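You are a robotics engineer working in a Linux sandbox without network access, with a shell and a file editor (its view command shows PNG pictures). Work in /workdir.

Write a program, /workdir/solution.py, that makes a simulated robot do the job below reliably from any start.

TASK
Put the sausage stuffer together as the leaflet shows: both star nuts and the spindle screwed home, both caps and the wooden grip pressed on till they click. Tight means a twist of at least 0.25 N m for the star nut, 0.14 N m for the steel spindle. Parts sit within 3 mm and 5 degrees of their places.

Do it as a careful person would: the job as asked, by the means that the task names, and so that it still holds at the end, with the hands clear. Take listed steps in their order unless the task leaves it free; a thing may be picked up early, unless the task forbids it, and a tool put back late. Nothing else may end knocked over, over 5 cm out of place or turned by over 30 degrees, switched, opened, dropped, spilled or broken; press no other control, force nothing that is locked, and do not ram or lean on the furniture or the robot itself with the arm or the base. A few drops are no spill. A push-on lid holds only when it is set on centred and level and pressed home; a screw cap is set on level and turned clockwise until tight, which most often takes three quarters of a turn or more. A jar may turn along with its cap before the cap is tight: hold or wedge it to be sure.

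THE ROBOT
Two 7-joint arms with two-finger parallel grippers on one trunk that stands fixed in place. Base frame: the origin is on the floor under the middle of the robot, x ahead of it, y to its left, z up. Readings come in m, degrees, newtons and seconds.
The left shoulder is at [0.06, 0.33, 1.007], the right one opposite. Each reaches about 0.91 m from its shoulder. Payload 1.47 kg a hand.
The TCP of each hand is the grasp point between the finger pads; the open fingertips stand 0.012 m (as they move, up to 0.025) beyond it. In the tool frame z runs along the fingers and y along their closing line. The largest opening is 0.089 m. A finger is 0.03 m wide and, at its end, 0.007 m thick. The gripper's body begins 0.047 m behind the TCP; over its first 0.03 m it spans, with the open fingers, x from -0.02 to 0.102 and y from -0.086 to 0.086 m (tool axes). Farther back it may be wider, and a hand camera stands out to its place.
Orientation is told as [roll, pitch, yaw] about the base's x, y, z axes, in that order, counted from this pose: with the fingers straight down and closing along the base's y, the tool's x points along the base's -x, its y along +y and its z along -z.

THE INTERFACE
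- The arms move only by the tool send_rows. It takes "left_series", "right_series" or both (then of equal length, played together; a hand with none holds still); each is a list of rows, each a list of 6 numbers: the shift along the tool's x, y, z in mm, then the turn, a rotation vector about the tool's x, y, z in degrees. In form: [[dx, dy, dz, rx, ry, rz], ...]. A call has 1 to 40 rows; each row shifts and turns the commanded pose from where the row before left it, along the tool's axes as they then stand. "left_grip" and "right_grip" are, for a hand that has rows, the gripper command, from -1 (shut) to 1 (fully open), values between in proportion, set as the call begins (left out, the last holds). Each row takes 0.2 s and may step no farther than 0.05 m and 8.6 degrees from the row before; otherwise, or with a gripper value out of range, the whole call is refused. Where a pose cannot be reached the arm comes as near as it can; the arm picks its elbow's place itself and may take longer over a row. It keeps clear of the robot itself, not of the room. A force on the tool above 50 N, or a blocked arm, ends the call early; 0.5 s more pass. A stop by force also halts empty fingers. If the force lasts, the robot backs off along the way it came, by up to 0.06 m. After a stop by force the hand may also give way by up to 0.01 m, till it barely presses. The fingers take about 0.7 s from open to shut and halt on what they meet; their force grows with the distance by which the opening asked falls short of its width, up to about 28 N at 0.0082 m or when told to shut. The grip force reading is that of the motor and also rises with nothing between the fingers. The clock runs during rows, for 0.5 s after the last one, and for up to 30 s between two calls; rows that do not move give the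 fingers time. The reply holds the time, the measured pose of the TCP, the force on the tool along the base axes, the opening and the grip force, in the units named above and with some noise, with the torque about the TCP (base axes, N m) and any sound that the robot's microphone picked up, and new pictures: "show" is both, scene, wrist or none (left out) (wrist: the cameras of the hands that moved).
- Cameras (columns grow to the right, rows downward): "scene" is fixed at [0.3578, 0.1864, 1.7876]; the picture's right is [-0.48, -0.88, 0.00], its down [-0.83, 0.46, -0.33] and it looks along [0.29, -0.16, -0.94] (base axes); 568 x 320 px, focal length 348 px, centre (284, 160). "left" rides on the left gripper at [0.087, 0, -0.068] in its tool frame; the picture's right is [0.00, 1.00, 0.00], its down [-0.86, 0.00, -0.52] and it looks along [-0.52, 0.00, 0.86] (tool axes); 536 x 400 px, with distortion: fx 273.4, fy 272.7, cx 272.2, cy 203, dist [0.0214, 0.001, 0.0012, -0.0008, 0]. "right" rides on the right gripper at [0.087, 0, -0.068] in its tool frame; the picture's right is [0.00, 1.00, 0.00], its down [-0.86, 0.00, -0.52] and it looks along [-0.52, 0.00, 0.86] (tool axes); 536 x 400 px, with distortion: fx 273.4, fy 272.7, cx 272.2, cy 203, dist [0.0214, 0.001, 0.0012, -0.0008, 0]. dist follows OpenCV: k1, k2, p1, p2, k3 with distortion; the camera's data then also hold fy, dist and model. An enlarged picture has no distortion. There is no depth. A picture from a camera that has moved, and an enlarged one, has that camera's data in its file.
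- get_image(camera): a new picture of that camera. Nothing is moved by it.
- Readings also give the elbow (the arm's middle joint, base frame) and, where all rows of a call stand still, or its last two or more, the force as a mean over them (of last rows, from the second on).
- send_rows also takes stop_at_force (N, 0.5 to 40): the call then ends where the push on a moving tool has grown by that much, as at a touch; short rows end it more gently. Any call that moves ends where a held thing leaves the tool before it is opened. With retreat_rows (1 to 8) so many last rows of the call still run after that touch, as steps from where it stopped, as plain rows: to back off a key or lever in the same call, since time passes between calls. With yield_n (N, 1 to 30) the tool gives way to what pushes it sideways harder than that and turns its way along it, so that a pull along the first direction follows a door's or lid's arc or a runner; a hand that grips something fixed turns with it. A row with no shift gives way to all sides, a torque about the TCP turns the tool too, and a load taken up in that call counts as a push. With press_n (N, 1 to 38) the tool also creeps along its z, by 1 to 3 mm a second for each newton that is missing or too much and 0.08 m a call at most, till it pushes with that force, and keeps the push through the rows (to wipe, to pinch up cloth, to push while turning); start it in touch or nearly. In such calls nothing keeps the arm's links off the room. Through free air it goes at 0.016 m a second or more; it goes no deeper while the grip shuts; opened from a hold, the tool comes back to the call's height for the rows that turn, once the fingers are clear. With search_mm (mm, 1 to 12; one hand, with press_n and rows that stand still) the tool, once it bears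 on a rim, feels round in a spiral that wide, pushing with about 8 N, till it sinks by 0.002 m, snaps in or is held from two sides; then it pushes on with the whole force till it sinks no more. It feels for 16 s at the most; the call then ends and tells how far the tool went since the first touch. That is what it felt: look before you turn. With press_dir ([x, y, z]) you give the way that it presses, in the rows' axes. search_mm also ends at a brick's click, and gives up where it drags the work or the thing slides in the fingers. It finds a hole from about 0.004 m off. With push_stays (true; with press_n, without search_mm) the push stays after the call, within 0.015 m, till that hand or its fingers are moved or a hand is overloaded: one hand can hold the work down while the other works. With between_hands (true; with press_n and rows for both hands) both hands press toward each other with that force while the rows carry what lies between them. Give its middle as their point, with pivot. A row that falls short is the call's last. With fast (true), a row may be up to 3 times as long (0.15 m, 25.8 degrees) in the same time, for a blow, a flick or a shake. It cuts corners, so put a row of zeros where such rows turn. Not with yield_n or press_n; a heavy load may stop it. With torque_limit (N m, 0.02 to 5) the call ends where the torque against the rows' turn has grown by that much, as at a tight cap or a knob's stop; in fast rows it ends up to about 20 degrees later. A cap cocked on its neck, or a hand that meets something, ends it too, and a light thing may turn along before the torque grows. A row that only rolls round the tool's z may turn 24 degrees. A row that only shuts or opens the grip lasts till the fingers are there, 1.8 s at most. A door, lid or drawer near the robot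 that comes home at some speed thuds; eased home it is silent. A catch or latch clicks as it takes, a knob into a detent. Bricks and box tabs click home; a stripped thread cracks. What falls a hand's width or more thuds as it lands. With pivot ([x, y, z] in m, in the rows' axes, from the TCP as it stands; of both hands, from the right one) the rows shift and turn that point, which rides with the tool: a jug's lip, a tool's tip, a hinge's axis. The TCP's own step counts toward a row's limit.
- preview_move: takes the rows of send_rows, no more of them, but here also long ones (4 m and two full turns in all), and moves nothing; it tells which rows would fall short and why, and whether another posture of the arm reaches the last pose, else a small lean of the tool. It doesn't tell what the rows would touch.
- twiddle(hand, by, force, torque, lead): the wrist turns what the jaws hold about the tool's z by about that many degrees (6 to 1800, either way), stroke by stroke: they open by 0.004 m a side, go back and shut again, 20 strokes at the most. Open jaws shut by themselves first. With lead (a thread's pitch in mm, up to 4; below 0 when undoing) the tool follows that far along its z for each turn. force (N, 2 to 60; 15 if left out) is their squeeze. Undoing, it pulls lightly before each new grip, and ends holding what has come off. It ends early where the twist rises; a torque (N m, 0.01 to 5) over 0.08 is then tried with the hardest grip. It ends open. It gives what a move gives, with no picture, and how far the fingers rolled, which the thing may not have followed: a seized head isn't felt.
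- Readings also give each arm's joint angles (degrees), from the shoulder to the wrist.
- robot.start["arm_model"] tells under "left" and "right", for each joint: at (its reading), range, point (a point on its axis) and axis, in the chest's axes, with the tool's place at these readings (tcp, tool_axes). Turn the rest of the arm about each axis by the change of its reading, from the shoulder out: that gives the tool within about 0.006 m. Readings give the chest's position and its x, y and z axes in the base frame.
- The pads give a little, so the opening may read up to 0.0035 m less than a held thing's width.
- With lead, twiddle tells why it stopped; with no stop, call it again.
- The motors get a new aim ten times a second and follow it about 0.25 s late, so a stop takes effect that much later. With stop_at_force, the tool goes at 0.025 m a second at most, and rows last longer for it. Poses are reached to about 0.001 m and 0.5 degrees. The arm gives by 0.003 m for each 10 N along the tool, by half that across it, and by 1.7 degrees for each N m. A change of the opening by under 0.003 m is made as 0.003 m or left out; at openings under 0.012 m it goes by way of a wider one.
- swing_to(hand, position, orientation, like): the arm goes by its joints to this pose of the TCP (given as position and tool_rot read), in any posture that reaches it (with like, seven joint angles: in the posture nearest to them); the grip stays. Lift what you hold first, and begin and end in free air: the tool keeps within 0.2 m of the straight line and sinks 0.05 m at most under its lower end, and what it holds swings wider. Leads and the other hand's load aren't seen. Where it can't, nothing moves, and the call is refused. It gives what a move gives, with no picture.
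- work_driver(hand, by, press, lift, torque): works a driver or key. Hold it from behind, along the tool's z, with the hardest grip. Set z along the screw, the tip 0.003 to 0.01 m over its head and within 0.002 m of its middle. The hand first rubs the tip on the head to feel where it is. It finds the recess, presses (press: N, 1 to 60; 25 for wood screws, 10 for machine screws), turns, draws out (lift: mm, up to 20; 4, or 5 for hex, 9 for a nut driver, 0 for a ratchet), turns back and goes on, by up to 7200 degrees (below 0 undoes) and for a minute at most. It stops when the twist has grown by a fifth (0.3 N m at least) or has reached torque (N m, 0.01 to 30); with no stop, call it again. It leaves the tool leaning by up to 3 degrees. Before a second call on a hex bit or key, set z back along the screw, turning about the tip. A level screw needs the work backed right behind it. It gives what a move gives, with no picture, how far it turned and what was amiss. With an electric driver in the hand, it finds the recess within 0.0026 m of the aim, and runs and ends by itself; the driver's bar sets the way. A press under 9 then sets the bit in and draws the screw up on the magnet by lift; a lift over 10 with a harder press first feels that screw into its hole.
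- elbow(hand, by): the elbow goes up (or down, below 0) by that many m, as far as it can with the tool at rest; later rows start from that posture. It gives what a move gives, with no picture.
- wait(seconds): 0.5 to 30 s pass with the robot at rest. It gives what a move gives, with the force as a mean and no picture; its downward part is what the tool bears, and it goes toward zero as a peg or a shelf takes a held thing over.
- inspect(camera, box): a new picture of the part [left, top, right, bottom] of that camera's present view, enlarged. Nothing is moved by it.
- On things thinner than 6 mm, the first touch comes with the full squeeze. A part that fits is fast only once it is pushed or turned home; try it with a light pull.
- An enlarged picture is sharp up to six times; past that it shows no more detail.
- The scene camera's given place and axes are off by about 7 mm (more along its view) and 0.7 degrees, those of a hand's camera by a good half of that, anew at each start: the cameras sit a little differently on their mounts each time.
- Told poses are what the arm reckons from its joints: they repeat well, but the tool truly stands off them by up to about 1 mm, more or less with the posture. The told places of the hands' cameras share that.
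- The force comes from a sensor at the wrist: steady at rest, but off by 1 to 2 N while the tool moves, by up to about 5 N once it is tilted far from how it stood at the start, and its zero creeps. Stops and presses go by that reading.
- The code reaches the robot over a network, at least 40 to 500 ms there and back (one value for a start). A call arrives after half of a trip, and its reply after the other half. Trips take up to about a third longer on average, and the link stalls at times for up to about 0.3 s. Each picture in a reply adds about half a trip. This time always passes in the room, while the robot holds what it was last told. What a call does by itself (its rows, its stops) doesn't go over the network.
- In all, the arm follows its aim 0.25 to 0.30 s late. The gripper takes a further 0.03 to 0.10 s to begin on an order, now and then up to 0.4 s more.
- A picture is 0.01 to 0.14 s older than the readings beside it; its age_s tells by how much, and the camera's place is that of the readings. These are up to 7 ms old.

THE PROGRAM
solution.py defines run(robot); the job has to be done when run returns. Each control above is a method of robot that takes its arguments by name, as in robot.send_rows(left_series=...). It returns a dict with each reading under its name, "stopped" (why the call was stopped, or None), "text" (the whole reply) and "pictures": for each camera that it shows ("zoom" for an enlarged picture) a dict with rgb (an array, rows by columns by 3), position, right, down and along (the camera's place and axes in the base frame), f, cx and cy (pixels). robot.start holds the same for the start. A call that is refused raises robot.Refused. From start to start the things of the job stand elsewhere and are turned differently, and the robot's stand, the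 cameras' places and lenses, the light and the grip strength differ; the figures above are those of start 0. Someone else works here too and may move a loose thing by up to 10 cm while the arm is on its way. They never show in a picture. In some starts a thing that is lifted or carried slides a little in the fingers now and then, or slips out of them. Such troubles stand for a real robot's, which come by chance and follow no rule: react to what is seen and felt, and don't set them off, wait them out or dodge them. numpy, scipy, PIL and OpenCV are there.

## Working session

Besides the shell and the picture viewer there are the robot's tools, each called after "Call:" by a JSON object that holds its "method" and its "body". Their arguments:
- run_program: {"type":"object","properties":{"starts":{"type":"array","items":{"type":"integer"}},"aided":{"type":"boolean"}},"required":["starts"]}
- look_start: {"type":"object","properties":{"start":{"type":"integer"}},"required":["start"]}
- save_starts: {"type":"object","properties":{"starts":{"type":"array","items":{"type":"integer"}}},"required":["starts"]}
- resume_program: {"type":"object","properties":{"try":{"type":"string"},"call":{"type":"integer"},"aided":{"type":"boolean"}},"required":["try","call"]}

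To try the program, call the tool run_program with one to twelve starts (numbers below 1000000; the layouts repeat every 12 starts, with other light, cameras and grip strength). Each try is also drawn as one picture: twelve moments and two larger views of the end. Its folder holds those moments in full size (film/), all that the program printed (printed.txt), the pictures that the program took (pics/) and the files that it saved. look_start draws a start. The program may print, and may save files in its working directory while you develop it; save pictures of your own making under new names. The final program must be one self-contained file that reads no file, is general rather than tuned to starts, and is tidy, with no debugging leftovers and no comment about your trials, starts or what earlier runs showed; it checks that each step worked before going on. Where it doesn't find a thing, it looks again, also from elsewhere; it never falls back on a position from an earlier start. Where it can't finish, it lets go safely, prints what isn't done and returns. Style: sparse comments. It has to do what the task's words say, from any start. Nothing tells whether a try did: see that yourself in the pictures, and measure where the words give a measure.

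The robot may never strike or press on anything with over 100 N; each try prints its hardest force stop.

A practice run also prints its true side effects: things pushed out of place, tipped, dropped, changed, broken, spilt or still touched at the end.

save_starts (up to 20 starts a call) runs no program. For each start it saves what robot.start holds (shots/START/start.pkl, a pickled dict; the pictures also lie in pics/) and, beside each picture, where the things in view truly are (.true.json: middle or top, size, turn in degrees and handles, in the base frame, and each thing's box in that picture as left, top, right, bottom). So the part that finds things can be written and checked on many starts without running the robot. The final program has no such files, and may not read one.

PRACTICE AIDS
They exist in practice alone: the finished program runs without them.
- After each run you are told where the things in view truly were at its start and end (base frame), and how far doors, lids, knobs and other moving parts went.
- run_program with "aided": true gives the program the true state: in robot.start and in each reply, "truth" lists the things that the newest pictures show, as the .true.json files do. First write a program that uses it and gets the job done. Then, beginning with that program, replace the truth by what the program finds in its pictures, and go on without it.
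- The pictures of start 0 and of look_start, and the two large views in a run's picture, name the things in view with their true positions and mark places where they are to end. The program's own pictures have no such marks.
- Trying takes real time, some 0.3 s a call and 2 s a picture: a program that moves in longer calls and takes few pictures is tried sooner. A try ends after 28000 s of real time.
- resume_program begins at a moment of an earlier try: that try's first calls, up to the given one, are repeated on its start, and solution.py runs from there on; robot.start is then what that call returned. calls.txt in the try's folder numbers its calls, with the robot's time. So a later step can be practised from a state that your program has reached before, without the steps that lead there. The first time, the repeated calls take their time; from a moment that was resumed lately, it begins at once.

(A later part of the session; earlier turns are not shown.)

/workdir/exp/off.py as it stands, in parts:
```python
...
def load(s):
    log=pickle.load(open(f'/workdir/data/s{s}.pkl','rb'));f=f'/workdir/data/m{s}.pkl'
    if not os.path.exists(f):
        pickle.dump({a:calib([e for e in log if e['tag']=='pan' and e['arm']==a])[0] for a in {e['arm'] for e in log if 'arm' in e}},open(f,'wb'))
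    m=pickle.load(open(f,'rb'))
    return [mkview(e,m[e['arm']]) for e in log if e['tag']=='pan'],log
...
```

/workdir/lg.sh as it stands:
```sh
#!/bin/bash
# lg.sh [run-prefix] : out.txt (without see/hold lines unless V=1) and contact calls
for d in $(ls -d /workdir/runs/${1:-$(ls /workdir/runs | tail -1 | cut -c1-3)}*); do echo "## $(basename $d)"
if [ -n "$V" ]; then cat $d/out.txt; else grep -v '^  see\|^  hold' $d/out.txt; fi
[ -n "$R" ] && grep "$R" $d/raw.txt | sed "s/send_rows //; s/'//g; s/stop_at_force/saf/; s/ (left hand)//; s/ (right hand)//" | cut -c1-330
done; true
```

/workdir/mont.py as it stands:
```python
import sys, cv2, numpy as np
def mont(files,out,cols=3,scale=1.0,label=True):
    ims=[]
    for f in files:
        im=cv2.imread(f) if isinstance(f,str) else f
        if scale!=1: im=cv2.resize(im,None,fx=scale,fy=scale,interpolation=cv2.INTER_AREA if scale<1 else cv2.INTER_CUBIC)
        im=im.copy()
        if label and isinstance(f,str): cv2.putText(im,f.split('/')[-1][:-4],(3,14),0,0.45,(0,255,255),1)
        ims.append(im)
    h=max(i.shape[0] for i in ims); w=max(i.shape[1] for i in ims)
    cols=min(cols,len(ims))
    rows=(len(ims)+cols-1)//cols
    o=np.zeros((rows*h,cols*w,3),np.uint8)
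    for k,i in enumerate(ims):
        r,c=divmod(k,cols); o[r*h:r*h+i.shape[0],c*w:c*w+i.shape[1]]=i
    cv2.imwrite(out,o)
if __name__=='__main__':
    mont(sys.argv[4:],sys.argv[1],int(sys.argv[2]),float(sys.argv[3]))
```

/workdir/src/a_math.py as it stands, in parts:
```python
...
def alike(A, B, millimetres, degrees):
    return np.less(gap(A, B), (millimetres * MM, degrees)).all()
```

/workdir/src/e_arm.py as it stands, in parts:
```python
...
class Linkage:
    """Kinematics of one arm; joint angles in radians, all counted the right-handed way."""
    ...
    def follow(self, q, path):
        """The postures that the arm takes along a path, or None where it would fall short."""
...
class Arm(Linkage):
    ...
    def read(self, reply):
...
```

```bash
cd /workdir; cat exp/off.py exp/t6.py exp/dry.py | cut -c1-260; cat ed.py
```

```text
import pickle,json,glob,sys,time,os
for f in sorted(glob.glob('/workdir/src/*.py')): exec(compile(open(f).read(),f,'exec'))
sys.path.insert(0,'/workdir')
from mont import mont
np.set_printoptions(precision=2,suppress=True,linewidth=200)
def truth(s):
    out={}
    for f in sorted(glob.glob(f'/workdir/shots/{s%12}/pics/*.true.json')):
        for t in json.load(open(f))['things']:
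            l=out.setdefault(t['name'],[])
            if all(t['centre']!=u['centre'] for u in l): l.append(t)
    return out
def mkview(e,mount): return View(e['pic'],e['T']@mount,[(finger_shape(round(e['w']/MM/.4)*.4),e['T'])])
def calib(es):
    vs=[View(e['pic'],MOUNT) for e in es]
    g=lattice(np.arange(-15,15.1,1.5),np.arange(-15,15.1,1.5),np.arange(-28,28.1,2))@MOUNT[:3,:3].T*MM
    sc,T1=scan([(FINGER_EDGES,np.eye(4))],g,vs)
    sup,m=refine([(FINGER_EDGES,T1)],vs,leeway([10]*3,[1]*3),reaches=(1.5,1.5,1,1,.6,.6,.4,.4),sway=1e-5)
    return inv(m)@MOUNT,sc,sup
NAMES=dict(base='stuffer base',canister='filled canister',piston='white piston',crossbar='green crossbar',handwheel='black handwheel',nozzle='white nozzle',nut='star nut',tube='spacer tube',spindle='steel spindle',red='red wheel cap',vent='yellow vent cap',gri
def tname(p): return next(v for k,v in NAMES.items() if k in p.name)
def origin(s): return turn(Z,{3:45,11:45,5:-45}.get(s%12,0))+np.pad(np.array({3:[.4595,.4735],11:[.4595,.4735],5:[.5795,-.3535],0:[.66,.06]}.get(s%12,[.66,.11]))[:,None],((0,2),(3,0)))
def load(s):
    log=pickle.load(open(f'/workdir/data/s{s}.pkl','rb'));f=f'/workdir/data/m{s}.pkl'
    if not os.path.exists(f):
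        pickle.dump({a:calib([e for e in log if e['tag']=='pan' and e['arm']==a])[0] for a in {e['arm'] for e in log if 'arm' in e}},open(f,'wb'))
    m=pickle.load(open(f,'rb'))
    return [mkview(e,m[e['arm']]) for e in log if e['tag']=='pan'],log
def draw(v,group,im=None,col=(0,255,0),screens=()):
    if im is None: im=v.rgb[:,:,::-1].copy()
    for x,y in v.pixels(v.edges(group,screens)[0]): cv2.circle(im,(int(x*8),int(y*8)),5,col,-1,cv2.LINE_AA,3)
    return im
def bench(s,parts=None):
    d=pickle.load(open(f'/workdir/data/b{s}.pkl','rb'));b=Bench(d['bench']['origin'],parts or make_parts());vars(b).update(d['bench'])
    for p,p.place in zip(b.parts,d['places']): pass
    return b
def crop(v,group,r=70,k=3,screens=()):
    c=v.pixels(apply(group[0][1],group[0][0].middle));M=np.c_[k*np.eye(2),k*(r-c)];im=cv2.warpAffine(v.rgb[:,:,::-1],M,(2*r*k,2*r*k),flags=cv2.INTER_CUBIC)
    for x,y in (v.pixels(v.edges(group,screens,200)[0])-c+r)*k: cv2.circle(im,(int(x*8),int(y*8)),5,(0,255,0),-1,cv2.LINE_AA,3)
    return im

def fake_arms(s):
    class R: start=pickle.load(open(f'/workdir/shots/{s}/start.pkl','rb'))
    return [Arm(R,'left'),Arm(R,'right')]
def rec(run,n):
    """recorded measurement: bench (state before), part, views, record"""
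    f=glob.glob(f'/workdir/runs/{run}*/r{n:03d}_*.pkl')[0] if isinstance(n,int) else n
    d=pickle.load(open(f,'rb'));cks=glob.glob(os.path.dirname(f)+'/ck*.pkl');s=int(os.path.dirname(f).split('start')[1])
    parts=PARTS;ck=pickle.load(open(cks[0],'rb'))['bench'] if cks else dict(origin=origin(s))
    b=Bench(ck['origin'],parts);vars(b).update(ck)
    for p,(fitted,T) in zip(parts,d['before']['places']): p.parent,p.place=p.host if fitted else None,T
    a=[x for x in d['before']['arms'] if x[0]==d['before']['active']][0];d['held']=a[5] and parts[a[5]];d['hold']=a[6]
    vs=[View(pic,cam,[(finger_shape(round(w/MM/.4)*.4),T)]+(b.group(d['held'],T@a[6]) if a[5] and 'hold' not in f else [])) for pic,cam,T,w in d['views']]
    return b,parts[d['part']],vs,d
PARTS=make_parts()
exec(open('/workdir/exp/off.py').read())
cv2.setNumThreads(1)
RES=[];_r=Bench.rated
def rated(b,p,*a):
    r=_r(b,p,*a);RES.append((p,*r));return r
Bench.rated=rated
for a in sys.argv[1:]:
    if a.isdigit() and len(a)<3: s=int(a);vs,log=load(s);b=Bench(origin(s),make_parts())
    else:
        f=sorted(glob.glob(f'/workdir/runs/{a}/r*_survey.pkl'))[0];b,_,vs,d=rec(0,f);s=int(a.split('start')[1])%12;b=Bench(b.origin,make_parts())
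    tr=truth(s);t=time.time();RES.clear()
    b.update(vs);E=[];txt=''
    for p in b.parts:
        R=sorted([r[1:] for r in RES if r[0] is p],key=lambda r:-r[0]) or [(0,None)]
        if p.place is None: txt+=f' {p.name} NOT FOUND {R[0][0]:.2f};';continue
        c=apply(p.pose,p.shape.middle);u=min(tr[tname(p)],key=lambda u:norm(c-u['centre']));e=(c-u['centre'])*1e3;E.append(e)
        alt=[r[0] for r in R if min(norm(apply(r[1],p.shape.middle)-w['centre']) for w in tr[tname(p)])>.008]
        tilt=angle(p.pose[:3,2],Z);tilt=abs(tilt-90) if 'noz' in p.name else tilt;yaw=(heading(p.pose[:3,0])-u['yaw']+180)%360-180
        txt+=f' {p.name[:4]} {R[0][0]:.2f}'.replace('0.','.')+(f'/{max(alt):.2f}'.replace('0.','.') if alt and max(alt)>.08 else '')
        if norm(e-np.median(E,0))>1.8 or abs(tilt-u['tilt'])>2.5 or (p.folds==1 and abs(yaw)>3): txt+=f" <<{e.round(1)} tilt {tilt:.0f}/{u['tilt']} yaw {yaw:.0f}>>"
        txt+=';'
    print(a,'bias',np.median(E,0).round(1),'leaflet',(b.fixed[300:,:]>.9).any(),f'{time.time()-t:.0f}s',txt,flush=True)
    h=b.heights(b.others());cv2.imwrite(f'v/h{s}.png',cv2.applyColorMap(np.uint8(255*np.sqrt(np.clip((h-.72)/.3,0,1)))[::-1,::-1],cv2.COLORMAP_TURBO))
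    pickle.dump(dict(bench={k:v for k,v in vars(b).items() if k not in('parts','places')},places=[p.place for p in b.parts]),open(f'data/b{s}.pkl','wb'))
"""kinematic dry run: dry.py layout[:seed] ...   (seed: one loose thing is moved by up to 10 cm)"""
exec(open('/workdir/exp/off.py').read())
import traceback
cv2.setNumThreads(1)
LOG=[];S=dict(rows=0)
def note(t):
    if t not in LOG[-2:]: LOG.append(t)
def run_(a,path,opening=None,**o):
    if opening is not None: a.width=opening if opening else (S['w']*MM if a.room else 0)
    if not len(path): return None
    ps=np.array([a.aim,*path]);k=3 if o.get('fast') else 1
    assert all(gap(A,B)[0]<=.05*k and gap(A,B)[1]<=8.6*k for A,B in zip(ps,ps[1:])),'row too long'
    S['rows']+=len(path)+3.5
    if opening is None and S.get('strokes',0)<6:
        q=a.follow(a.q,path);fn=[f.name for f in traceback.extract_stack() if f.filename.endswith('h_job.py')][-1]
        if q is None:
            c,q,_=a.solve(np.array(path));note(f'!SHORT({fn}{"" if np.isfinite(c).all() else " far"})');q=q[np.isfinite(c)]
        if len(q): a.q=q[-1]
        if J.bench.boards:
            pl=Planner(J.bench,a.held,S.get('part') if a.room or fn in('straddle','rise','push_home') else None);d=pl.sunk(pl.heights,apply(np.array(path),hand_points(*[round(a.width/MM)]*2))).max()
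            if d>0: note(f'!HIT({fn} {d*1e3:.0f})')
    a.aim=a.tool=path[-1]
    if o.get('torque_limit') and not a.held:
        S['strokes']=S.get('strokes',0)+1
        if S['part'].place[2,3]-S['part'].seats[0][2,3]<1e-5: note(f"x{S.pop('strokes')}");return 'torque'
def call_(a,c,position,orientation,like):
    a.aim=a.tool=pose(Rotation.from_euler('xyz',orientation,degrees=True).as_matrix()@DOWN,position);a.q=np.radians(like)*a.signs;note('swing');return dict(stopped=None)
Arm.run,Arm.call,Arm.settle=run_,call_,lambda a:None
Arm.look=lambda *a:0;Job.measure=Job.measure_hold=Job.check=lambda *a:None
Job.press=Job.holds_fast=Job.tighten=lambda *a:True
Job.lower=lambda j,a,T,short:a.move(lifted(T,short-2.5*MM)@inv(a.hold))
Job.survey=lambda j:setattr(j,'surveys',1)
def wrap(cls,name,f):
    old=getattr(cls,name);setattr(cls,name,lambda *a,**k:f(old,*a,**k))
def tilt(T): return f'{angle(T[:3,2],-Z):.0f}'
def _h(old,j,p,m):
    if m.arm: S['w']=m.grasps.width;S['part']=p;note(f'{m.arm.side[0]}{m.cost:.1f} t{tilt(p.pose@m.grasp)}')
    return old(j,p,m)
def _f(old,j,p):
    t=time.time();LOG.append('|'+p.name[:4])
    try: old(j,p)
    except Trouble as e:
        note(f'!!{e}');a=j.active
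        if not p.parent: p.parent,p.place=p.host,[s for s in p.seats if not any(o.parent and o.name==p.name and gap(o.place,s)[0]<.02 for o in j.parts)][0]
        if a: a.held=a.room=None
    if time.time()-t>25: note(f'({time.time()-t:.0f}s)')
def _s(old,j,a,T):
    note('set'+tilt(T@inv(a.hold)));j.travel(a,lifted(T,.015)@inv(a.hold));a.move(T@inv(a.hold));a.held.place=T;j.release(a)
wrap(Job,'hover',_h);wrap(Job,'fit',_f);wrap(Job,'insert',lambda old,j,a,*x:(note('in'+tilt(a.aim)),old(j,a,*x)));wrap(Job,'set_down',_s)
def job(s):
    global J
    class R: start=pickle.load(open(f'/workdir/shots/{s}/start.pkl','rb'));Refused=KeyError
    J=Job(R);J.bench=bench(s,J.parts);J.bench.misses=[];J.arms=[a for a in J.arms if norm((a.shoulder-J.bench.origin[:3,3])[:2])<.8]
    for a in J.arms: a.aim=a.tool=a.rest;a.q=a.solve(a.rest)[1][0]
    return J
if __name__=='__main__':
  for arg in sys.argv[1:]:
    s=int(arg.split(':')[0]);job(s);LOG.clear();S['rows']=0;t=time.time()
    J.assemble();print(arg,*LOG,f"|| sim {S['rows']*.2:.0f}s cpu {time.time()-t:.0f}s",flush=True)
def sub(f,*pairs):
    f='/workdir/'+f;s=open(f).read()
    for a,b in zip(pairs[::2],pairs[1::2]):
        assert s.count(a)==1,(s.count(a),a)
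        s=s.replace(a,b)
    open(f,'w').write(s)
def method(f,text):
    """replaces (or appends before marker) the def with the same name"""
    import re
    f='/workdir/'+f;s=open(f).read();text=text.strip('\n')+'\n';ind,name=re.match(r'( *)def (\w+)',text).groups()
    m=re.search(r'^%sdef %s\(.*?\n(?=\n+ {0,%d}\S|\n*\Z)'%(ind,name,len(ind)),s,re.S|re.M);assert m,name
    open(f,'w').write(s[:m.start()]+text+s[m.end():])
```

```bash
cd /workdir; V=1 ./lg.sh 027_start135 | sed -n '/ck 323/,/ck 544/p' | cut -c1-170; sed -n '/^42[4-9] \|^4[34][0-9] /p' runs/027_start135/raw.txt | sed "s/send_rows //; s/'//g; s/stop_at_force/saf/; s/ (left hand)//; s/ (right hand)//" | cut -c1-200; V=1 ./lg.sh 027_start135 | tail -14 | cut -c1-170
```

```text
== ck 323 fit crossbar [1229s]
  see crossbar r64 0.70 [0. 0. 0.] err [ 0.3 -0.2 -0.2] tilt 0.0/0 yaw 134.9/-45
  see crossbar r65 0.72 [ 0.3 -0.1  0. ] err [ 0.5 -0.3 -0.1] tilt 0.0/0 yaw 135.0/-45
 pick crossbar left cost 0.3 tilt 0 call 329
  see crossbar r66 0.68 [0.  0.1 0.1] err [ 0.5 -0.2  0. ] tilt 0.0/0 yaw 135.0/-45
  see crossbar r67 0.26 [-0.3 -0.7  0.1] err [-52.8  54.1   0.1] tilt 0.0/0 yaw 135.0/-45
  hold r68 0.31 w29.9 [-0.7 -0.1 -0.1] [-0.2 -4.5  0. ] err [-53.5  53.9   5.8] tilt 4.7/4 yaw 134.8/-45
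  see base r69 0.54 [ 0.6 -0.3  0.2] err [-0.3  0.5 -0.6] tilt 0.0/0 yaw 58.9/59
  see base r70 0.51 [-0.2 -0.2 -0.1] err [-0.5  0.2 -0.7] tilt 0.0/0 yaw 58.9/59
  hold r71 0.32 w29.9 [-0.6  0.1  1. ] [-0.1 -6.7  0.1] err [-41.  -66.8  11.4] tilt 6.8/8 yaw -121.5/59
TROUBLE the crossbar has slid too far in the fingers offer:1518 < fit:1644
== ck 351 trouble [1274s]
  hold r72 0.30 w29.9 [-0.  -0.1  0.2] [ 0.  -5.3 -0.1] err [-56.5  55.6   7.2] tilt 5.0/5 yaw 135.5/-44
 set_down 352 6 
 let_go 351 7 
mount left [-1.9 -0.8  4. ] [-4.7 -5.1  1.5] 0.91
survey r73 missing [] off []
== ck 394 fit crossbar [1349s]
  see crossbar r74 0.73 [0. 0. 0.] err [ 0.2  0.4 -0.2] tilt 0.0/0 yaw 135.3/-45
  see crossbar r75 0.74 [ 0.1 -0.1  0.1] err [ 0.3  0.3 -0.1] tilt 0.0/0 yaw 135.4/-45
 pick crossbar left cost 0.5 tilt 0 call 401
  see crossbar r76 0.73 [-0.1  0.1  0.1] err [ 0.2  0.4 -0. ] tilt 0.0/0 yaw 135.3/-45
  see crossbar r77 0.69 [ 0.2  0.1 -0.1] err [ 0.3  0.5 -0.1] tilt 0.0/0 yaw 135.3/-45
  hold r78 0.71 w26.1 [-1.1  0.   0.1] [ 0.2 -0.3 -0.2] err [0.  0.3 0.1] tilt 0.3/0 yaw 135.6/-45
  see base r79 0.49 [-0.4  0.7  0.1] err [-0.9  0.9 -0.6] tilt 0.0/0 yaw 58.3/59
  see base r80 0.49 [-0.1  0.4 -0. ] err [-1.   1.2 -0.6] tilt 0.0/0 yaw 58.2/59
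  hold r81 0.69 w25.5 [0.4 0.1 1.7] [-0.5 -0.9  3.9] err [ 0.9 -0.3  0.9] tilt 0.9/0 yaw -125.5/54
== ck 424 insert crossbar [1398s]
 lower calls 424 18 off [-0.2 -1.9  2.1]
 over crossbar r82 views 1 sup 0.73 dz -0.0 err [ 0.6  0.6 -0.1] tilt 0.0/0 yaw -121.5/59
== ck 446 fit star nut [1432s]
  see star nut r83 0.62 [0. 0. 0.] err [ 0.4  0.5 -0.1] tilt 0.0/0 yaw 69.7/10
  see star nut r84 0.62 [-0.2 -0.2  0.2] err [0.2 0.2 0.1] tilt 0.0/0 yaw 70.4/10
 pick star nut left cost 0.0 tilt 0 call 452
  see star nut r85 0.57 [-0.3  0.3 -0.2] err [-0.1  0.5 -0.1] tilt 0.0/0 yaw 69.8/10
  see star nut r86 0.57 [ 0.1 -0.2 -0.1] err [-0.   0.3 -0.2] tilt 0.0/0 yaw 70.4/10
  hold r87 0.76 w38.3 [-0.2  0.   0.3] [ 0.3  0.5 -0.4] err [-0.1 -0.4 -0.3] tilt 0.7/0 yaw 70.5/10
  see base r88 0.43 [-0.4 -1.1 -4.7] err [-2.8 -3.  -5.4] tilt 2.3/0 yaw 58.6/59
  see base r89 0.42 [-0.2  0.1 -1.3] err [-2.7 -4.1 -6.7] tilt 3.0/0 yaw 58.5/59
  hold r90 0.73 w38.3 [-0.1 -0.   0.1] [ 0.   0.1 -0. ] err [-0.4 -0.  -1. ] tilt 2.3/2 yaw 103.6/43
== ck 475 insert star nut [1468s]
 lower calls 475 26 off [-0.5  3.  10.7]
TROUBLE the star nut did not go in lower:1530 < insert:1566 < fit:1645
== ck 501 trouble [1503s]
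  hold r91 0.77 w38.3 [-0.1 -0.1  0.1] [ 0.1 -0.2  0.1] err [ 0.  -0.1 -1. ] tilt 0.3/1 yaw 70.2/10
 set_down 502 6 
 let_go 501 7 
mount left [-1.9 -0.8  4. ] [-4.7 -5.1  1.5] 0.89
survey r92 missing [] off [('base', 'err [-2.7 -4.1 -6.7] tilt 3.0/0 yaw 58.5/59')]
== ck 544 fit star nut [1581s]
424 {series: 1} t925 [502.6 514.3 934.1] F [ 0.4 -0.5 -3.1] Mz -0.02 w 25.5 g 27.7  
425 {series: 16, saf: 4, yield_n: 2} t927 [502.9 515.1 925.6] F [ 0.3  0.3 -2.3] Mz 0.01 w 25.5 g 27.7 row 7: TOUCH 
426 {series: 11, saf: 4, yield_n: 2} t929 [502.9 515.1 925.6] F [ 0.7  0.  -3.1] Mz -0.01 w 25.5 g 28.0 row 3: TOUCH 
427 {series: 1} t930 [503.9 514.7 928.6] F [ 0.2  2.3 -3.2] Mz 0.09 w 25.5 g 27.5  
428 {series: 13, saf: 4, yield_n: 2} t931 [504.2 514.3 925.9] F [ 0.7  0.9 -3.2] Mz 0.01 w 25.5 g 27.6 row 3: TOUCH 
429 {series: 1} t932 [502.6 514.7 928.5] F [ 1.7  2.  -4.2] Mz -0.02 w 25.5 g 27.8  
430 {series: 13, saf: 4, yield_n: 2} t934 [502.7 514.5 925.7] F [ 0.5  0.4 -2.5] Mz -0.04 w 25.5 g 27.8 row 5: TOUCH 
431 {series: 1} t935 [502.4 514.1 927.5] F [-0.2  3.2 -3.8] Mz 0.21 w 25.5 g 28.6  
432 {series: 13, saf: 4, yield_n: 2} t937 [502.1 513.6 926. ] F [ 1.2  0.3 -3.1] Mz -0.01 w 25.5 g 27.9 row 3: TOUCH 
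433 {series: 1} t938 [503.9 513.5 928.7] F [-0.8 -2.8 -2.9] Mz -0.06 w 25.5 g 27.7  
434 {series: 13, saf: 4, yield_n: 2} t940 [503.1 512.7 921.5] F [ 0.  -1.8 -3.3] Mz 0.06 w 25.5 g 28.1 row 6: TOUCH 
435 {series: 1} t941 [502.4 512.7 924.6] F [ 2.  -0.9 -3.3] Mz -0.07 w 25.5 g 28.2  
436 {series: 11, saf: 4, yield_n: 2} t943 [502.2 512.3 922.8] F [ 2.2 -1.5 -3.3] Mz 0.01 w 25.5 g 27.9 row 3: TOUCH 
437 {series: 1} t944 [503.8 513.1 926. ] F [-2.5 -0.9 -1.8] Mz 0.18 w 26.1 g 28.1  
438 {series: 11, saf: 4, yield_n: 2} t945 [504.2 512.4 921.9] F [ 0.2  0.2 -2.9] Mz 0.0 w 26.1 g 28.6 row 4: TOUCH 
439 {series: 1} t946 [503.2 513.6 925.7] F [ 1.5 -3.4 -3.4] Mz -0.13 w 25.5 g 28.1  
440 {series: 11, saf: 4, yield_n: 2} t948 [502.8 513.2 919.7] F [ 0.5 -1.5 -2.1] Mz -0.02 w 25.5 g 27.2 row 6: TOUCH 
441 {series: 1} t950 [502.9 511.1 922.2] F [ 0.4 -0.6 -3.1] Mz -0.08 w 25.5 g 27.7  
442 {series: 10, saf: 4, yield_n: 2} t952 [502.8 511.4 909.6] F [ 0.4 -0.4 -2.2] Mz -0.01 w 25.5 g 28.1 row 9: TOUCH 
443 {series: 1, grip: -0.19} t954 [502.9 511.5 909.7] F [ 0.4 -0.1  0.1] Mz -0.02 w 36.5 g 0.0  
444 {series: 3} t955 [503.  511.6 935.2] F [ 0.6 -0.6 -0.3] Mz -0.04 w 36.5 g 0.0  
445 wait {seconds: 0.5} t957 [502.9 511.6 934.9] F [ 0.5 -0.5 -0.2] Mz -0.04 w 36.5 g 0.1  
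447 {series: 11} t961 [606.6 529.4 872.6] F [ 0.5 -0.1 -0.3] Mz 0.04 w 36.5 g 0.1  
448 wait {seconds: 0.5} t962 [606.4 529.4 872.8] F [ 0.4 -0.3 -0.3] Mz 0.05 w 36.5 g 0.0  
  see spindle r135 0.44 [0. 0. 0.] err [-0.5  0.3 -0. ] tilt 0.0/0 yaw 50.8/-39
  see spindle r136 0.48 [ 0.1  0.2 -0.1] err [-0.4  0.6 -0.1] tilt 0.0/0 yaw 51.0/-39
 pick spindle left cost 2.1 tilt 15 call 924
  see spindle r137 0.39 [-0.2 -0.1  0.1] err [-0.5  0.5 -0. ] tilt 0.0/0 yaw 50.5/-39
  see spindle r138 0.43 [ 0.3 -0.1  0.1] err [-0.3  0.4  0. ] tilt 0.0/0 yaw 50.7/-39
  hold r139 0.56 w31.9 [ 0.5 -0.1 -0.3] [ 0.3 -0.7  0.2] err [0.1 0.5 0.5] tilt 0.7/0 yaw 50.6/-39
  see crossbar r140 0.62 [-0.8  0.8 -0. ] err [-0.   1.  -0.2] tilt 0.0/0 yaw -121.5/58
  see crossbar r141 0.58 [ 0.1 -0.1 -0. ] err [ 0.1  1.  -0.2] tilt 0.0/0 yaw -121.5/58
  hold r142 0.52 w31.9 [9.2 0.3 0. ] [-1.1 21.2  1.3] err [0.8 0.2 1.5] tilt 21.1/21 yaw 13.7/-81
TROUBLE the spindle has slid too far in the fingers offer:1518 < fit:1644
== ck 946 trouble [2519s]
SystemError('troubles') assemble:1660 < run:1806
== ck 946 crash [2519s]
end call 946 [2521s]
```

```bash
cd /workdir; for s in 133 134 138; do V=1 ./lg.sh 027_start$s | grep -B7 "^TROUBLE" | cut -c1-150; done
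```

```text
  see vent cap r35 0.69 [ 0.3 -0.4  0. ] err [ 0.2 -0.  -0. ] tilt 0.0/0 yaw 10.8/-104
 pick vent cap right cost 4.9 tilt 15 call 178
  see vent cap r36 0.66 [-0.1  0.2  0. ] err [ 0.1  0.1 -0. ] tilt 0.0/0 yaw 10.9/-104
  see vent cap r37 0.65 [ 0.1 -0.1 -0. ] err [ 0.2  0.  -0. ] tilt 0.0/0 yaw 9.4/-104
  hold r38 0.64 w13.7 [-0.3  0.  -0.3] [ 0.2 -0.   0.3] err [-0.1  0.1 -0.4] tilt 0.3/0 yaw 9.4/-105
  see piston r39 0.68 [-0.2  0.1 -0.1] err [-0.4 -0.1 -0.2] tilt 0.0/0 yaw -29.5/-30
 swing right 196 1 True
TROUBLE the right arm found no way travel:1290 < approach:1359 < offer:1515 < fit:1644
--
 over handwheel r130 views 1 sup 0.59 dz 0.5 err [-0.   0.8 -1.2] tilt 0.0/0 yaw -179.9/-180
== ck 876 fit red cap [2556s]
  see red cap r131 0.74 [0. 0. 0.] err [ 0.2  0.3 -0. ] tilt 0.0/0 yaw 6.3/-90
  see red cap r132 0.75 [-0.1 -0.5 -0. ] err [ 0.1 -0.2 -0.1] tilt 0.0/0 yaw 13.7/-90
 pick red cap left cost 1.5 tilt 10 call 883
  see red cap r133 0.71 [-0.2  0.3  0. ] err [-0.1  0.1 -0.1] tilt 0.0/0 yaw 16.7/-90
  see red cap r134 0.36 [0. 0. 0.] err [-74.1 -46.9  -0. ] tilt 0.0/0 yaw 4.5/-89
TROUBLE the red cap was not gripped grip:1444 < pick:1449 < fit:1643
== ck 194 fit piston [976s]
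  see piston r37 0.63 [0. 0. 0.] err [-0.8 -0.   0.9] tilt 0.0/0 yaw 149.9/149
  see piston r38 0.59 [ 0.4 -0.1 -0.9] err [-0.4 -0.1 -0. ] tilt 0.0/0 yaw 149.6/149
 pick piston left cost 2.3 tilt 30 call 202
  see piston r39 0.23 [ 3.2 -2.8  2.8] err [ 2.8 -3.   2.8] tilt 0.2/0 yaw 146.6/149
  see piston r40 0.60 [-3.4  2.4 -2.9] err [-0.6 -0.5 -0. ] tilt 0.0/0 yaw 142.3/149
  hold r41 0.47 w27.6 [-0.3 -0.   0.4] [-0.3 -0.2 -0.9] err [0.2 0.2 0.1] tilt 0.3/0 yaw 143.3/150
TROUBLE the piston slipped out of the fingers read:748 < run:775 < move:788 < glide:791 < travel:1287 < approach:1359 < offer:1515 < fit:1644
--
== ck 549 fit star nut [1659s]
  see star nut r90 0.57 [0. 0. 0.] err [1.7 0.6 0. ] tilt 0.0/0 yaw 29.9/-89
  see star nut r91 0.49 [-0.5  0.4  0.3] err [1.1 1.  0.3] tilt 0.0/0 yaw 30.5/-89
 pick star nut left cost 2.5 tilt 30 call 556
 swing left 559 1 True
  see star nut r92 0.57 [-1.  -0.9 -0.3] err [0.1 0.1 0. ] tilt 0.0/0 yaw 31.3/-89
  see star nut r93 0.26 [0. 0. 0.] err [0.1 0.1 0. ] tilt 0.0/0 yaw 31.3/-89
TROUBLE the star nut was not gripped grip:1444 < pick:1449 < fit:1643
== ck 45 fit canister [770s]
  see canister r2 0.37 [0. 0. 0.] err [-0.2 -2.   0. ] tilt 0.0/0 yaw -87.4/-88
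  see canister r3 0.41 [-0.1  1.5 -0. ] err [-0.4 -0.6  0. ] tilt 0.0/0 yaw -88.2/-88
 pick canister left cost 0.0 tilt 0 call 51
  see canister r4 0.42 [-0.7 -0.2  0. ] err [-1.1 -0.8  0.1] tilt 0.0/0 yaw -88.2/-88
  see canister r5 0.41 [ 0.2  0.  -0. ] err [-0.9 -0.8  0. ] tilt 0.0/0 yaw -88.0/-88
  hold r6 0.24 w84.5 [0. 0. 0.] [ 0.  0. -0.] err [-0.8 -1.9 28.5] tilt 0.1/0 yaw -88.1/-87
TROUBLE the canister is not in the fingers as it was measure_hold:1401 < pick:1453 < fit:1643
--
  see piston r33 0.59 [0. 0. 0.] err [-1.5 -1.8 -0. ] tilt 0.0/0 yaw 0.0/0
  see piston r34 0.60 [3.  1.7 0.1] err [ 1.5 -0.1  0.1] tilt 0.0/0 yaw 0.1/0
  see vent cap r35 0.59 [0. 0. 0.] err [ 1.7 -0.1 -0. ] tilt 0.0/0 yaw 15.3/-88
  see vent cap r36 0.58 [-0.7 -0.2  0. ] err [ 0.9 -0.3  0. ] tilt 0.0/0 yaw 12.3/-88
 pick vent cap right cost 1.9 tilt 15 call 222
  see vent cap r37 0.62 [-0.2 -0.1  0. ] err [ 0.7 -0.3  0.1] tilt 0.0/0 yaw 8.0/-88
  see vent cap r38 0.32 [-0.1 -0.  -0. ] err [ -7.4 -68.3   0.1] tilt 0.0/0 yaw 2.2/-86
TROUBLE the vent cap was not gripped grip:1444 < pick:1449 < fit:1643
--
  see tube r72 0.73 [0.  0.1 0. ] err [-0.6 -0.9  0. ] tilt 0.1/0 yaw -19.6/-90
  hold r73 0.72 w18.2 [ 1.  -0.   0.1] [0.1 0.1 0.2] err [-0.1 -1.2 -0.3] tilt 0.2/0 yaw -20.0/-90
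  see base r74 0.54 [-2.2 -2.4  0.1] err [-0.6 -1.5 -0.5] tilt 0.0/0 yaw 9.4/9
  see base r75 0.55 [0.  0.1 0. ] err [-0.6 -1.4 -0.5] tilt 0.0/0 yaw 9.4/9
  hold r76 0.69 w18.2 [ 0.5  0.  -0.2] [-0.   0.2 -0.2] err [-0.3 -0.8  1. ] tilt 0.2/0 yaw -20.2/-90
== ck 421 insert tube [1460s]
 lower calls 421 27 off [ 0.2  1.2 23.4]
TROUBLE the tube did not go in lower:1530 < insert:1566 < fit:1645
--
 let_go 450 2 
mount right [-4.1 -0.7 -4.3] [ 1.8 -5.4 -0.1] 0.91
mount left [-2.1 -2.7  4.1] [ 3.6 -3.1  1.7] 0.81
survey r77 missing [] off [('tube', 'err [-233.6  -29.6  -64. ] tilt 90.0/0 yaw 180.0/-90')]
== ck 490 fit tube [1607s]
  see tube r78 0.30 [0. 0. 0.] err [-233.6  -29.6  -64. ] tilt 90.0/0 yaw 180.0/-90
  see tube r79 0.22 [0. 0. 0.] err [-233.6  -29.6  -64. ] tilt 90.0/0 yaw 180.0/-90
TROUBLE the tube is not where it was measure:1384 < approach:1362 < examine:1369 < fit:1641
--
left_position: [0.4922, -0.2145, 0.7448]
left_tool_rot: [0.4, 3.2, 89.9]
left_force: [0.8, 2.2, 7.4]
left_torque: [0.08, -0.09, 0.02]
left_gripper_width: 0.0281
left_grasp_force: 0.6
lef
TROUBLE the tube was not gripped grip:1444 < pick:1449 < fit:1643
```

```bash
cd /workdir; cat > rw.sh <<'E'
#!/bin/bash
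# rw.sh run from to
awk -v a=$2 -v b=$3 '$1>=a && $1<=b' /workdir/runs/$1*/raw.txt | sed "s/send_rows //; s/'//g; s/stop_at_force/saf/; s/ (left hand)//; s/ (right hand)//; s/series/n/; s/  */ /g" | cut -c1-${4:-190}
E
chmod +x rw.sh; ./rw.sh 027_start138 421 436; ./rw.sh 027_start138 447 452; echo; ./rw.sh 027_start135 933 943; echo;  ./rw.sh 027_start133 1022 1026
```

```text
421 {n: 1} t958 [ 734.7 112.2 1009.6] F [ 0. 0.4 -0.2] Mz -0.05 w 18.2 g 27.7 
422 {n: 40, saf: 4, yield_n: 2} t967 [733.7 112.7 930. ] F [0.6 0.1 0.4] Mz -0.03 w 18.2 g 27.8 
423 {n: 40, saf: 4, yield_n: 2} t971 [733.8 112.3 897.3] F [ 1.5 -0.1 -0.7] Mz -0.04 w 18.2 g 27.9 row 18: TOUCH 
424 {n: 25, saf: 4, yield_n: 2} t975 [733.7 112.4 874.1] F [-0.2 0.6 1.1] Mz -0.04 w 16.8 g 28.3 row 15: TOUCH 
425 {n: 1} t976 [734.5 112.5 876.5] F [-2.8 2.7 -0.8] Mz -0.03 w 16.8 g 27.4 
426 {n: 15, saf: 4, yield_n: 2} t978 [734.5 112.7 874.6] F [-1.1 1.5 0.5] Mz -0.06 w 16.8 g 27.7 row 4: TOUCH 
427 {n: 1} t980 [733.1 112.5 877.5] F [ 1.6 0.6 -0.1] Mz -0.04 w 16.8 g 27.9 
428 {n: 16, saf: 4, yield_n: 2} t981 [732.9 112.4 874.3] F [0.4 1.2 1.4] Mz -0.03 w 16.8 g 27.8 row 4: TOUCH 
429 {n: 1} t982 [734. 112.4 876.5] F [ 0.1 2.5 -0.9] Mz -0.04 w 16.8 g 28.3 
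430 {n: 15, saf: 4, yield_n: 2} t984 [734.1 112.4 876.5] F [-0.1 1.9 -0.3] Mz -0.03 w 16.8 g 27.7 row 3: TOUCH 
431 {n: 1} t986 [734.8 112.8 879.7] F [-3.3 0.3 0.3] Mz -0.07 w 16.8 g 27.5 
432 {n: 17, saf: 4, yield_n: 2} t988 [734.5 113.1 874.4] F [-0.6 0.5 0.4] Mz -0.05 w 16.8 g 28.3 row 6: TOUCH 
433 {n: 1} t989 [733.1 112.2 877.4] F [2. 1.2 0. ] Mz -0.02 w 16.8 g 28.5 
434 {n: 15, saf: 4, yield_n: 2} t990 [733.1 112.5 874.5] F [0.5 1.3 1.1] Mz -0.03 w 16.8 g 28.1 row 5: TOUCH 
435 {n: 1} t992 [734.6 112.4 876.1] F [-2.5 3.1 -0.6] Mz -0.05 w 16.8 g 27.9 
436 {n: 16, saf: 4, yield_n: 2} t993 [734.4 112.4 874.5] F [-0.6 1.3 0.4] Mz -0.06 w 16.8 g 27.5 row 4: TOUCH 
447 {n: 1} t1009 [734.2 113.8 877.6] F [-0.3 -1.1 -0.6] Mz -0.04 w 16.8 g 28.1 
448 {n: 15, saf: 4, yield_n: 2} t1010 [734.5 113.6 874.4] F [ 0.1 -0.7 0.7] Mz -0.06 w 16.8 g 27.8 row 5: TOUCH 
449 {n: 15} t1014 [ 734.3 113.7 1018.5] F [-0.1 0.6 -0.3] Mz -0.04 w 16.8 g 27.8 
450 {n: 19} t1017 [731.4 23.1 937.8] F [-0.3 0.3 0.4] Mz -0.03 w 0.0 g 22.7 row 9: the held thing left the tool 
451 {n: 1, grip: -0.37} t1019 [731.5 23.3 937.7] F [-0.3 0.5 0.6] Mz -0.03 w 28.1 g 0.1 
452 {n: 1} t1020 [731.5 23.3 937.7] F [-0.4 0.4 0.5] Mz -0.03 w 28.1 g 0.0 

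933 {n: 10, saf: 8} t2036 [787.3 297.6 827.9] F [ 0.6 -0.9 0.1] Mz 0.04 w 47.6 g 0.1 
934 {n: 1, grip: -1.0} t2038 [787.3 297.9 828.1] F [ 0.7 -0.9 0. ] Mz 0.05 w 31.9 g 27.7 
935 wait {seconds: 0.5} t2039 [787.3 297.8 828.1] F [ 0.7 -0.8 0.1] Mz 0.04 w 31.9 g 27.6 
936 {n: 5} t2041 [787.9 298.2 852.6] F [ 0.4 -0.8 -1.5] Mz 0.04 w 31.9 g 28.3 
937 wait {seconds: 0.5} t2042 [787.8 298.2 852.2] F [ 0.3 -0.9 -1.4] Mz 0.04 w 31.9 g 27.6 
939 {n: 30} t2050 [ 492.9 467.7 1053.5] F [ 0.6 -0.9 -1.7] Mz 0.03 w 31.9 g 27.5 
940 wait {seconds: 0.5} t2051 [ 493.9 468.2 1053.7] F [ 0.5 -0.8 -1.9] Mz 0.03 w 31.9 g 27.8 
942 {n: 7} t2055 [ 504.8 513. 1013.8] F [ 0.1 -1. -1.4] Mz 0.04 w 31.9 g 27.7 
943 wait {seconds: 0.5} t2056 [ 504.8 512.5 1013.7] F [ 0.1 -1.1 -1.5] Mz 0.04 w 31.9 g 27.9 

1022 {n: 1} t2414 [684.1 117.4 958.9] F [-0.8 -0.1 17.7] Mz 0.04 w 20.4 g 25.2 {heard: snap}
1023 {n: 1} t2415 [684.3 117.4 958.9] F [-2. -0.1 16.6] Mz 0.05 w 20.4 g 25.2 
1024 {n: 1, grip: -0.3} t2417 [684.1 117.4 959.3] F [ 1. -0.6 2. ] Mz 0.01 w 30.7 g 0.2 
1025 {n: 5} t2419 [684. 119.1 989.5] F [ 0.9 -0.5 1.7] Mz 0.01 w 30.7 g 0.1 
1026 wait {seconds: 0.5} t2421 [684. 119.3 989.6] F [ 0.7 -0.6 1.8] Mz 0.01 w 30.7 g 0.1 
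```

```bash
cd /workdir; ./rw.sh 027_start132 781 800; ./rw.sh 027_start132 853 862;  ./rw.sh 027_start133 675 690
```

```text
781 {n: 9, fast: True} t1578 [754.2 47.3 921. ] F [-0.6 -0.2 -1.7] Mz -0.01 w 48.4 g 0.1 
782 {n: 1, grip: -1.0} t1580 [754.4 48.2 921.6] F [-1.4 0. 0.6] Mz -0.01 w 30.8 g 27.7 
783 {n: 17, torque_limit: 0.17} t1581 [754.3 48.4 921.6] F [-1.1 0.9 0.8] Mz 0.0 w 30.8 g 27.8 row 3: the torque grew by the amount asked 
784 {n: 1, grip: 0.08} t1582 [754.3 48.4 921.4] F [-0.4 -0.5 -1.1] Mz 0.01 w 48.4 g 0.0 
785 {n: 2, fast: True} t1583 [753.9 46.5 921.6] F [-0.7 -0.2 -1.1] Mz -0.02 w 48.4 g 0.0 
786 {n: 1, grip: -1.0} t1584 [753.6 47.2 921.5] F [-2.4 0.9 -1.1] Mz 0.05 w 31.2 g 27.5 
787 {n: 1} t1586 [753.4 47.5 921.5] F [-1.5 0. -0.1] Mz 0.05 w 31.2 g 28.1 
788 {n: 1} t1586 [753.5 47.9 921.7] F [-3.4 -0.4 0.2] Mz 0.01 w 31.2 g 28.1 
789 {n: 1} t1587 [753.3 48.1 921.7] F [-5. 0.9 0.8] Mz 0.04 w 31.2 g 28.0 
790 {n: 1} t1588 [752.8 48.6 921.6] F [-5.3 1.6 1.3] Mz 0.02 w 31.2 g 28.2 
791 {n: 1} t1589 [752.6 48.9 921.6] F [-4.5 0.8 1.5] Mz 0.09 w 31.2 g 28.1 
792 {n: 1} t1590 [752.6 49.2 921.3] F [-4.8 1.1 1.7] Mz 0.11 w 31.2 g 28.1 
793 {n: 1} t1591 [752.5 49.5 921.2] F [-4.2 1. 1.2] Mz 0.08 w 31.2 g 28.0 
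794 {n: 1} t1592 [752.6 49.9 921.4] F [-1.8 1. 1.1] Mz 0.09 w 31.2 g 27.9 
795 {n: 1} t1593 [752.6 50.2 921.4] F [-2. 1.4 1.1] Mz 0.06 w 31.2 g 27.5 
796 {n: 1} t1594 [752.5 50.8 921.4] F [-1.6 1.6 1.6] Mz 0.05 w 31.2 g 27.7 
797 {n: 1} t1595 [752.5 51.1 921.4] F [-1.1 1.1 0.7] Mz 0.12 w 31.2 g 27.8 
798 {n: 1, grip: 0.08} t1596 [753.1 50.6 920.9] F [-0.5 -0.4 -0.8] Mz 0.05 w 48.4 g 0.1 
799 {n: 4, fast: True} t1598 [754.5 47.9 922. ] F [-0.8 -0.4 -1.5] Mz -0.01 w 48.4 g 0.0 
800 {n: 1, grip: -1.0} t1599 [754.1 47.8 921.4] F [-2.5 1.1 -1.3] Mz 0.01 w 31.6 g 27.7 
853 {n: 9, fast: True} t1733 [754.3 48. 918.2] F [-0.7 -0.2 -1.1] Mz -0.02 w 48.4 g 0.1 
854 {n: 1, grip: -1.0} t1734 [754.7 48.4 918.5] F [ 0.5 -1.7 -1.3] Mz -0.03 w 30.8 g 27.7 
855 {n: 32, torque_limit: 0.17} t1735 [755. 48.6 918.5] F [-0.7 -1.6 -1.1] Mz -0.11 w 30.8 g 28.0 row 3: the torque grew by the amount asked 
856 {n: 1, grip: 0.08} t1737 [755.1 48.6 918.4] F [-0.5 -0.6 -1.6] Mz 0.02 w 48.4 g 0.0 
857 {n: 2, fast: True} t1738 [754.2 47.9 918.5] F [-0.6 -0.4 -1.5] Mz -0.01 w 48.4 g 0.1 
858 {n: 1, grip: -1.0} t1739 [754. 47.9 918.4] F [-1.5 -0.1 -1.3] Mz 0.02 w 30.8 g 28.3 
859 {n: 1} t1740 [754.5 48.4 918.6] F [0.2 0.9 0.3] Mz 0.53 w 30.8 g 27.9 
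860 {n: 1} t1741 [753.6 48.2 918.5] F [0.7 0.8 1.1] Mz 0.49 w 31.6 g 28.1 
861 {n: 1, grip: 0.08} t1742 [753.3 47.5 916.8] F [-0.3 -0.6 -1.3] Mz 0.03 w 47.6 g 0.0 
862 {n: 6} t1744 [753.8 47.4 974.2] F [-0.4 -0.9 -1.4] Mz 0.06 w 47.6 g 0.0 
675 {n: 1, grip: 0.08} t1610 [721.4 44.5 909.6] F [0. 0.3 0.7] Mz -0.03 w 48.0 g 0.1 
676 {n: 6, fast: True} t1612 [720.4 37.8 908.4] F [-0.1 0.1 0.7] Mz 0.0 w 48.0 g 0.0 
677 {n: 1, grip: -1.0} t1614 [719.7 38.5 907.8] F [0.2 2.1 0.8] Mz -0.07 w 39.6 g 24.6 
678 {n: 1} t1615 [719.6 38.8 907.8] F [-0.9 1.1 2.6] Mz 0.34 w 39.6 g 24.4 
679 {n: 1} t1616 [719.3 39. 907.8] F [-2.1 2.5 3.8] Mz 0.33 w 39.6 g 25.0 
680 {n: 1} t1617 [719.5 39.3 907.5] F [-0.1 2.1 1.7] Mz 0.32 w 40.0 g 24.7 
681 {n: 1} t1619 [719.7 39.8 907.1] F [2.2 1.3 1.1] Mz 0.29 w 39.6 g 25.2 
682 {n: 1} t1620 [719.3 40.1 907.1] F [-1.2 1.5 1.8] Mz 0.36 w 39.6 g 25.3 
683 {n: 1} t1621 [718.1 40.4 907.3] F [-3.5 2.4 1.6] Mz 0.14 w 39.1 g 25.3 
684 {n: 1} t1622 [716.9 40.9 907.3] F [-5. 1.7 2.2] Mz 0.36 w 38.9 g 25.0 
685 {n: 1} t1624 [716.5 41.4 907.5] F [-9.2 3.2 3.3] Mz 0.41 w 38.4 g 25.2 
686 {n: 1} t1625 [716.8 41.8 907.5] F [-7.2 3.1 2.9] Mz 0.35 w 38.9 g 24.7 
687 {n: 1} t1626 [716.9 42.3 907.5] F [-8.4 3.2 3.3] Mz 0.32 w 38.9 g 25.5 
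688 {n: 1} t1627 [716.8 42.8 907.4] F [-5.2 2. 1.7] Mz 0.43 w 38.9 g 25.2 
689 {n: 1, grip: 0.08} t1629 [716.8 42.8 907.4] F [0. 0.3 0.7] Mz -0.03 w 48.0 g 0.0 
690 {n: 4} t1631 [719.3 42.4 941. ] F [-0.1 0.3 0.7] Mz -0.04 w 48.0 g 0.0 
```

```bash
cd /workdir; export OMP_NUM_THREADS=1 OPENBLAS_NUM_THREADS=1; cat > /tmp/a.py <<'E'
exec(open('/workdir/exp/off.py').read())
P=pickle.load(open('runs/027_start135/paths.pkl','rb'))
side,q,T,path,qe,tool=P[-2]
print(T[:3,3]*1e3);print(path[:8,:3,3]*1e3)
# compare follow with reality
import collections
for s in (132,133,134,135,138,143):
    P=pickle.load(open(f'runs/027_start{s}/paths.pkl','rb'));E=[]
    for side,q,T,path,qe,tool in P:
        L=Linkage(np.array([.06,.33 if side=='left' else -.33,1.007]))
        if not alike(tool,path[-1],6,3): continue
        f=L.follow(q,path)
        E.append(np.degrees(np.abs(f[-1]-qe).max()) if f else -1)
    E=np.array(E);print(s,len(E),'none',(E<0).sum(),np.percentile(E[E>=0],[50,90,97,100]))
E
python3 /tmp/a.py; ./rw.sh 027_start133 192 208 260
```

```text
[787.67 298.07 852.93]
[[787.67 298.07 852.93]
 [776.76 304.39 852.93]
 [765.86 310.71 852.93]
 [754.95 317.02 852.93]
 [744.04 323.34 852.93]
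 [733.14 329.66 852.93]
 [722.23 335.98 852.93]
 [711.32 342.29 852.93]]
132 344 none 4 [ 16.15  98.71 143.8  215.01]
133 322 none 7 [  0.69  57.06 106.36 226.64]
134 367 none 1 [  0.82  71.61 121.26 198.28]
135 247 none 1 [  0.54   1.79   2.73 144.35]
138 139 none 0 [  2.02  95.71 121.45 154.34]
143 227 none 2 [ 0.71  2.67  4.7  17.55]
193 {n: 33} t413 [592.5 -1.9 827.7] F [ 0.2 -0.8 0.5] Mz -0.04 w 13.7 g 25.3 
194 wait {seconds: 0.5} t414 [592.6 -2.1 827.6] F [ 0. -0.6 -0.1] Mz -0.04 w 13.7 g 25.1 
196 {n: 15} t419 [ 542. -27.5 1112.6] F [ 0. -0.3 -0.4] Mz -0.01 w 13.7 g 24.2 
197 swing_to {hand: right, position: [0.53, -0.01, 1.11], orientation: [0.28, 15.02, -29.19], like: [18.39, 34.76, 20.28, 45.45, 2.43, 107.63, 114.27]} t422 [ 533.9 -7.6 1114.5] F [-0.2 -0.1 0. ] Mz -0.01 w 13.7 g 24.9 
198 {n: 1} t423 [ 533.8 -7.5 1114.7] F [-0.4 0.1 0.3] Mz -0.01 w 13.7 g 24.9 
199 {n: 1} t424 [ 533.8 -7.5 1114.7] F [-0.1 0.1 0.1] Mz -0.01 w 13.7 g 25.4 
201 swing_to {hand: right, position: [0.61, -0.1, 1.11], orientation: [1.4, 0.13, 169.51], like: [4.41, 41.32, 55.31, 53.92, -34.13, 99.07, -56.91]} t429 [ 610.4 -103.4 1114.7] F [-0.3 -0.6 -0.2] Mz -0.01 w 13.7 g 24.8 
202 swing_to {hand: right, position: [0.69, -0.2, 1.11], orientation: [0.28, 15.02, 174.7], like: [7.63, 23.34, 8.51, 66.53, -9.05, 76.43, -21.43]} t431 [ 686.5 -200. 1114.4] F [-1.3 -0.4 -0.4] Mz 0.01 w 13.7 g 25.4 
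203 {n: 36} t439 [ 685.7 -200. 794. ] F [-0.2 -0.7 -0.7] Mz 0.02 w 13.7 g 24.8 
204 wait {seconds: 0.5} t441 [ 685.7 -200. 794. ] F [-0.2 -0.6 -0.3] Mz 0.02 w 13.7 g 25.7 
206 {n: 28, saf: 3} t448 [ 685.8 -199.6 759.2] F [-0.8 -0.3 0.2] Mz 0.0 w 13.7 g 25.4 row 28: TOUCH 
207 {n: 1, grip: -0.46} t450 [ 685.1 -199.8 759. ] F [-0.1 -0.4 -0.1] Mz 0.01 w 24.0 g 0.1 
208 {n: 4} t451 [ 685.3 -199.9 795.5] F [-0.3 -0.4 -0.3] Mz 0.01 w 24.0 g 0.0 
```

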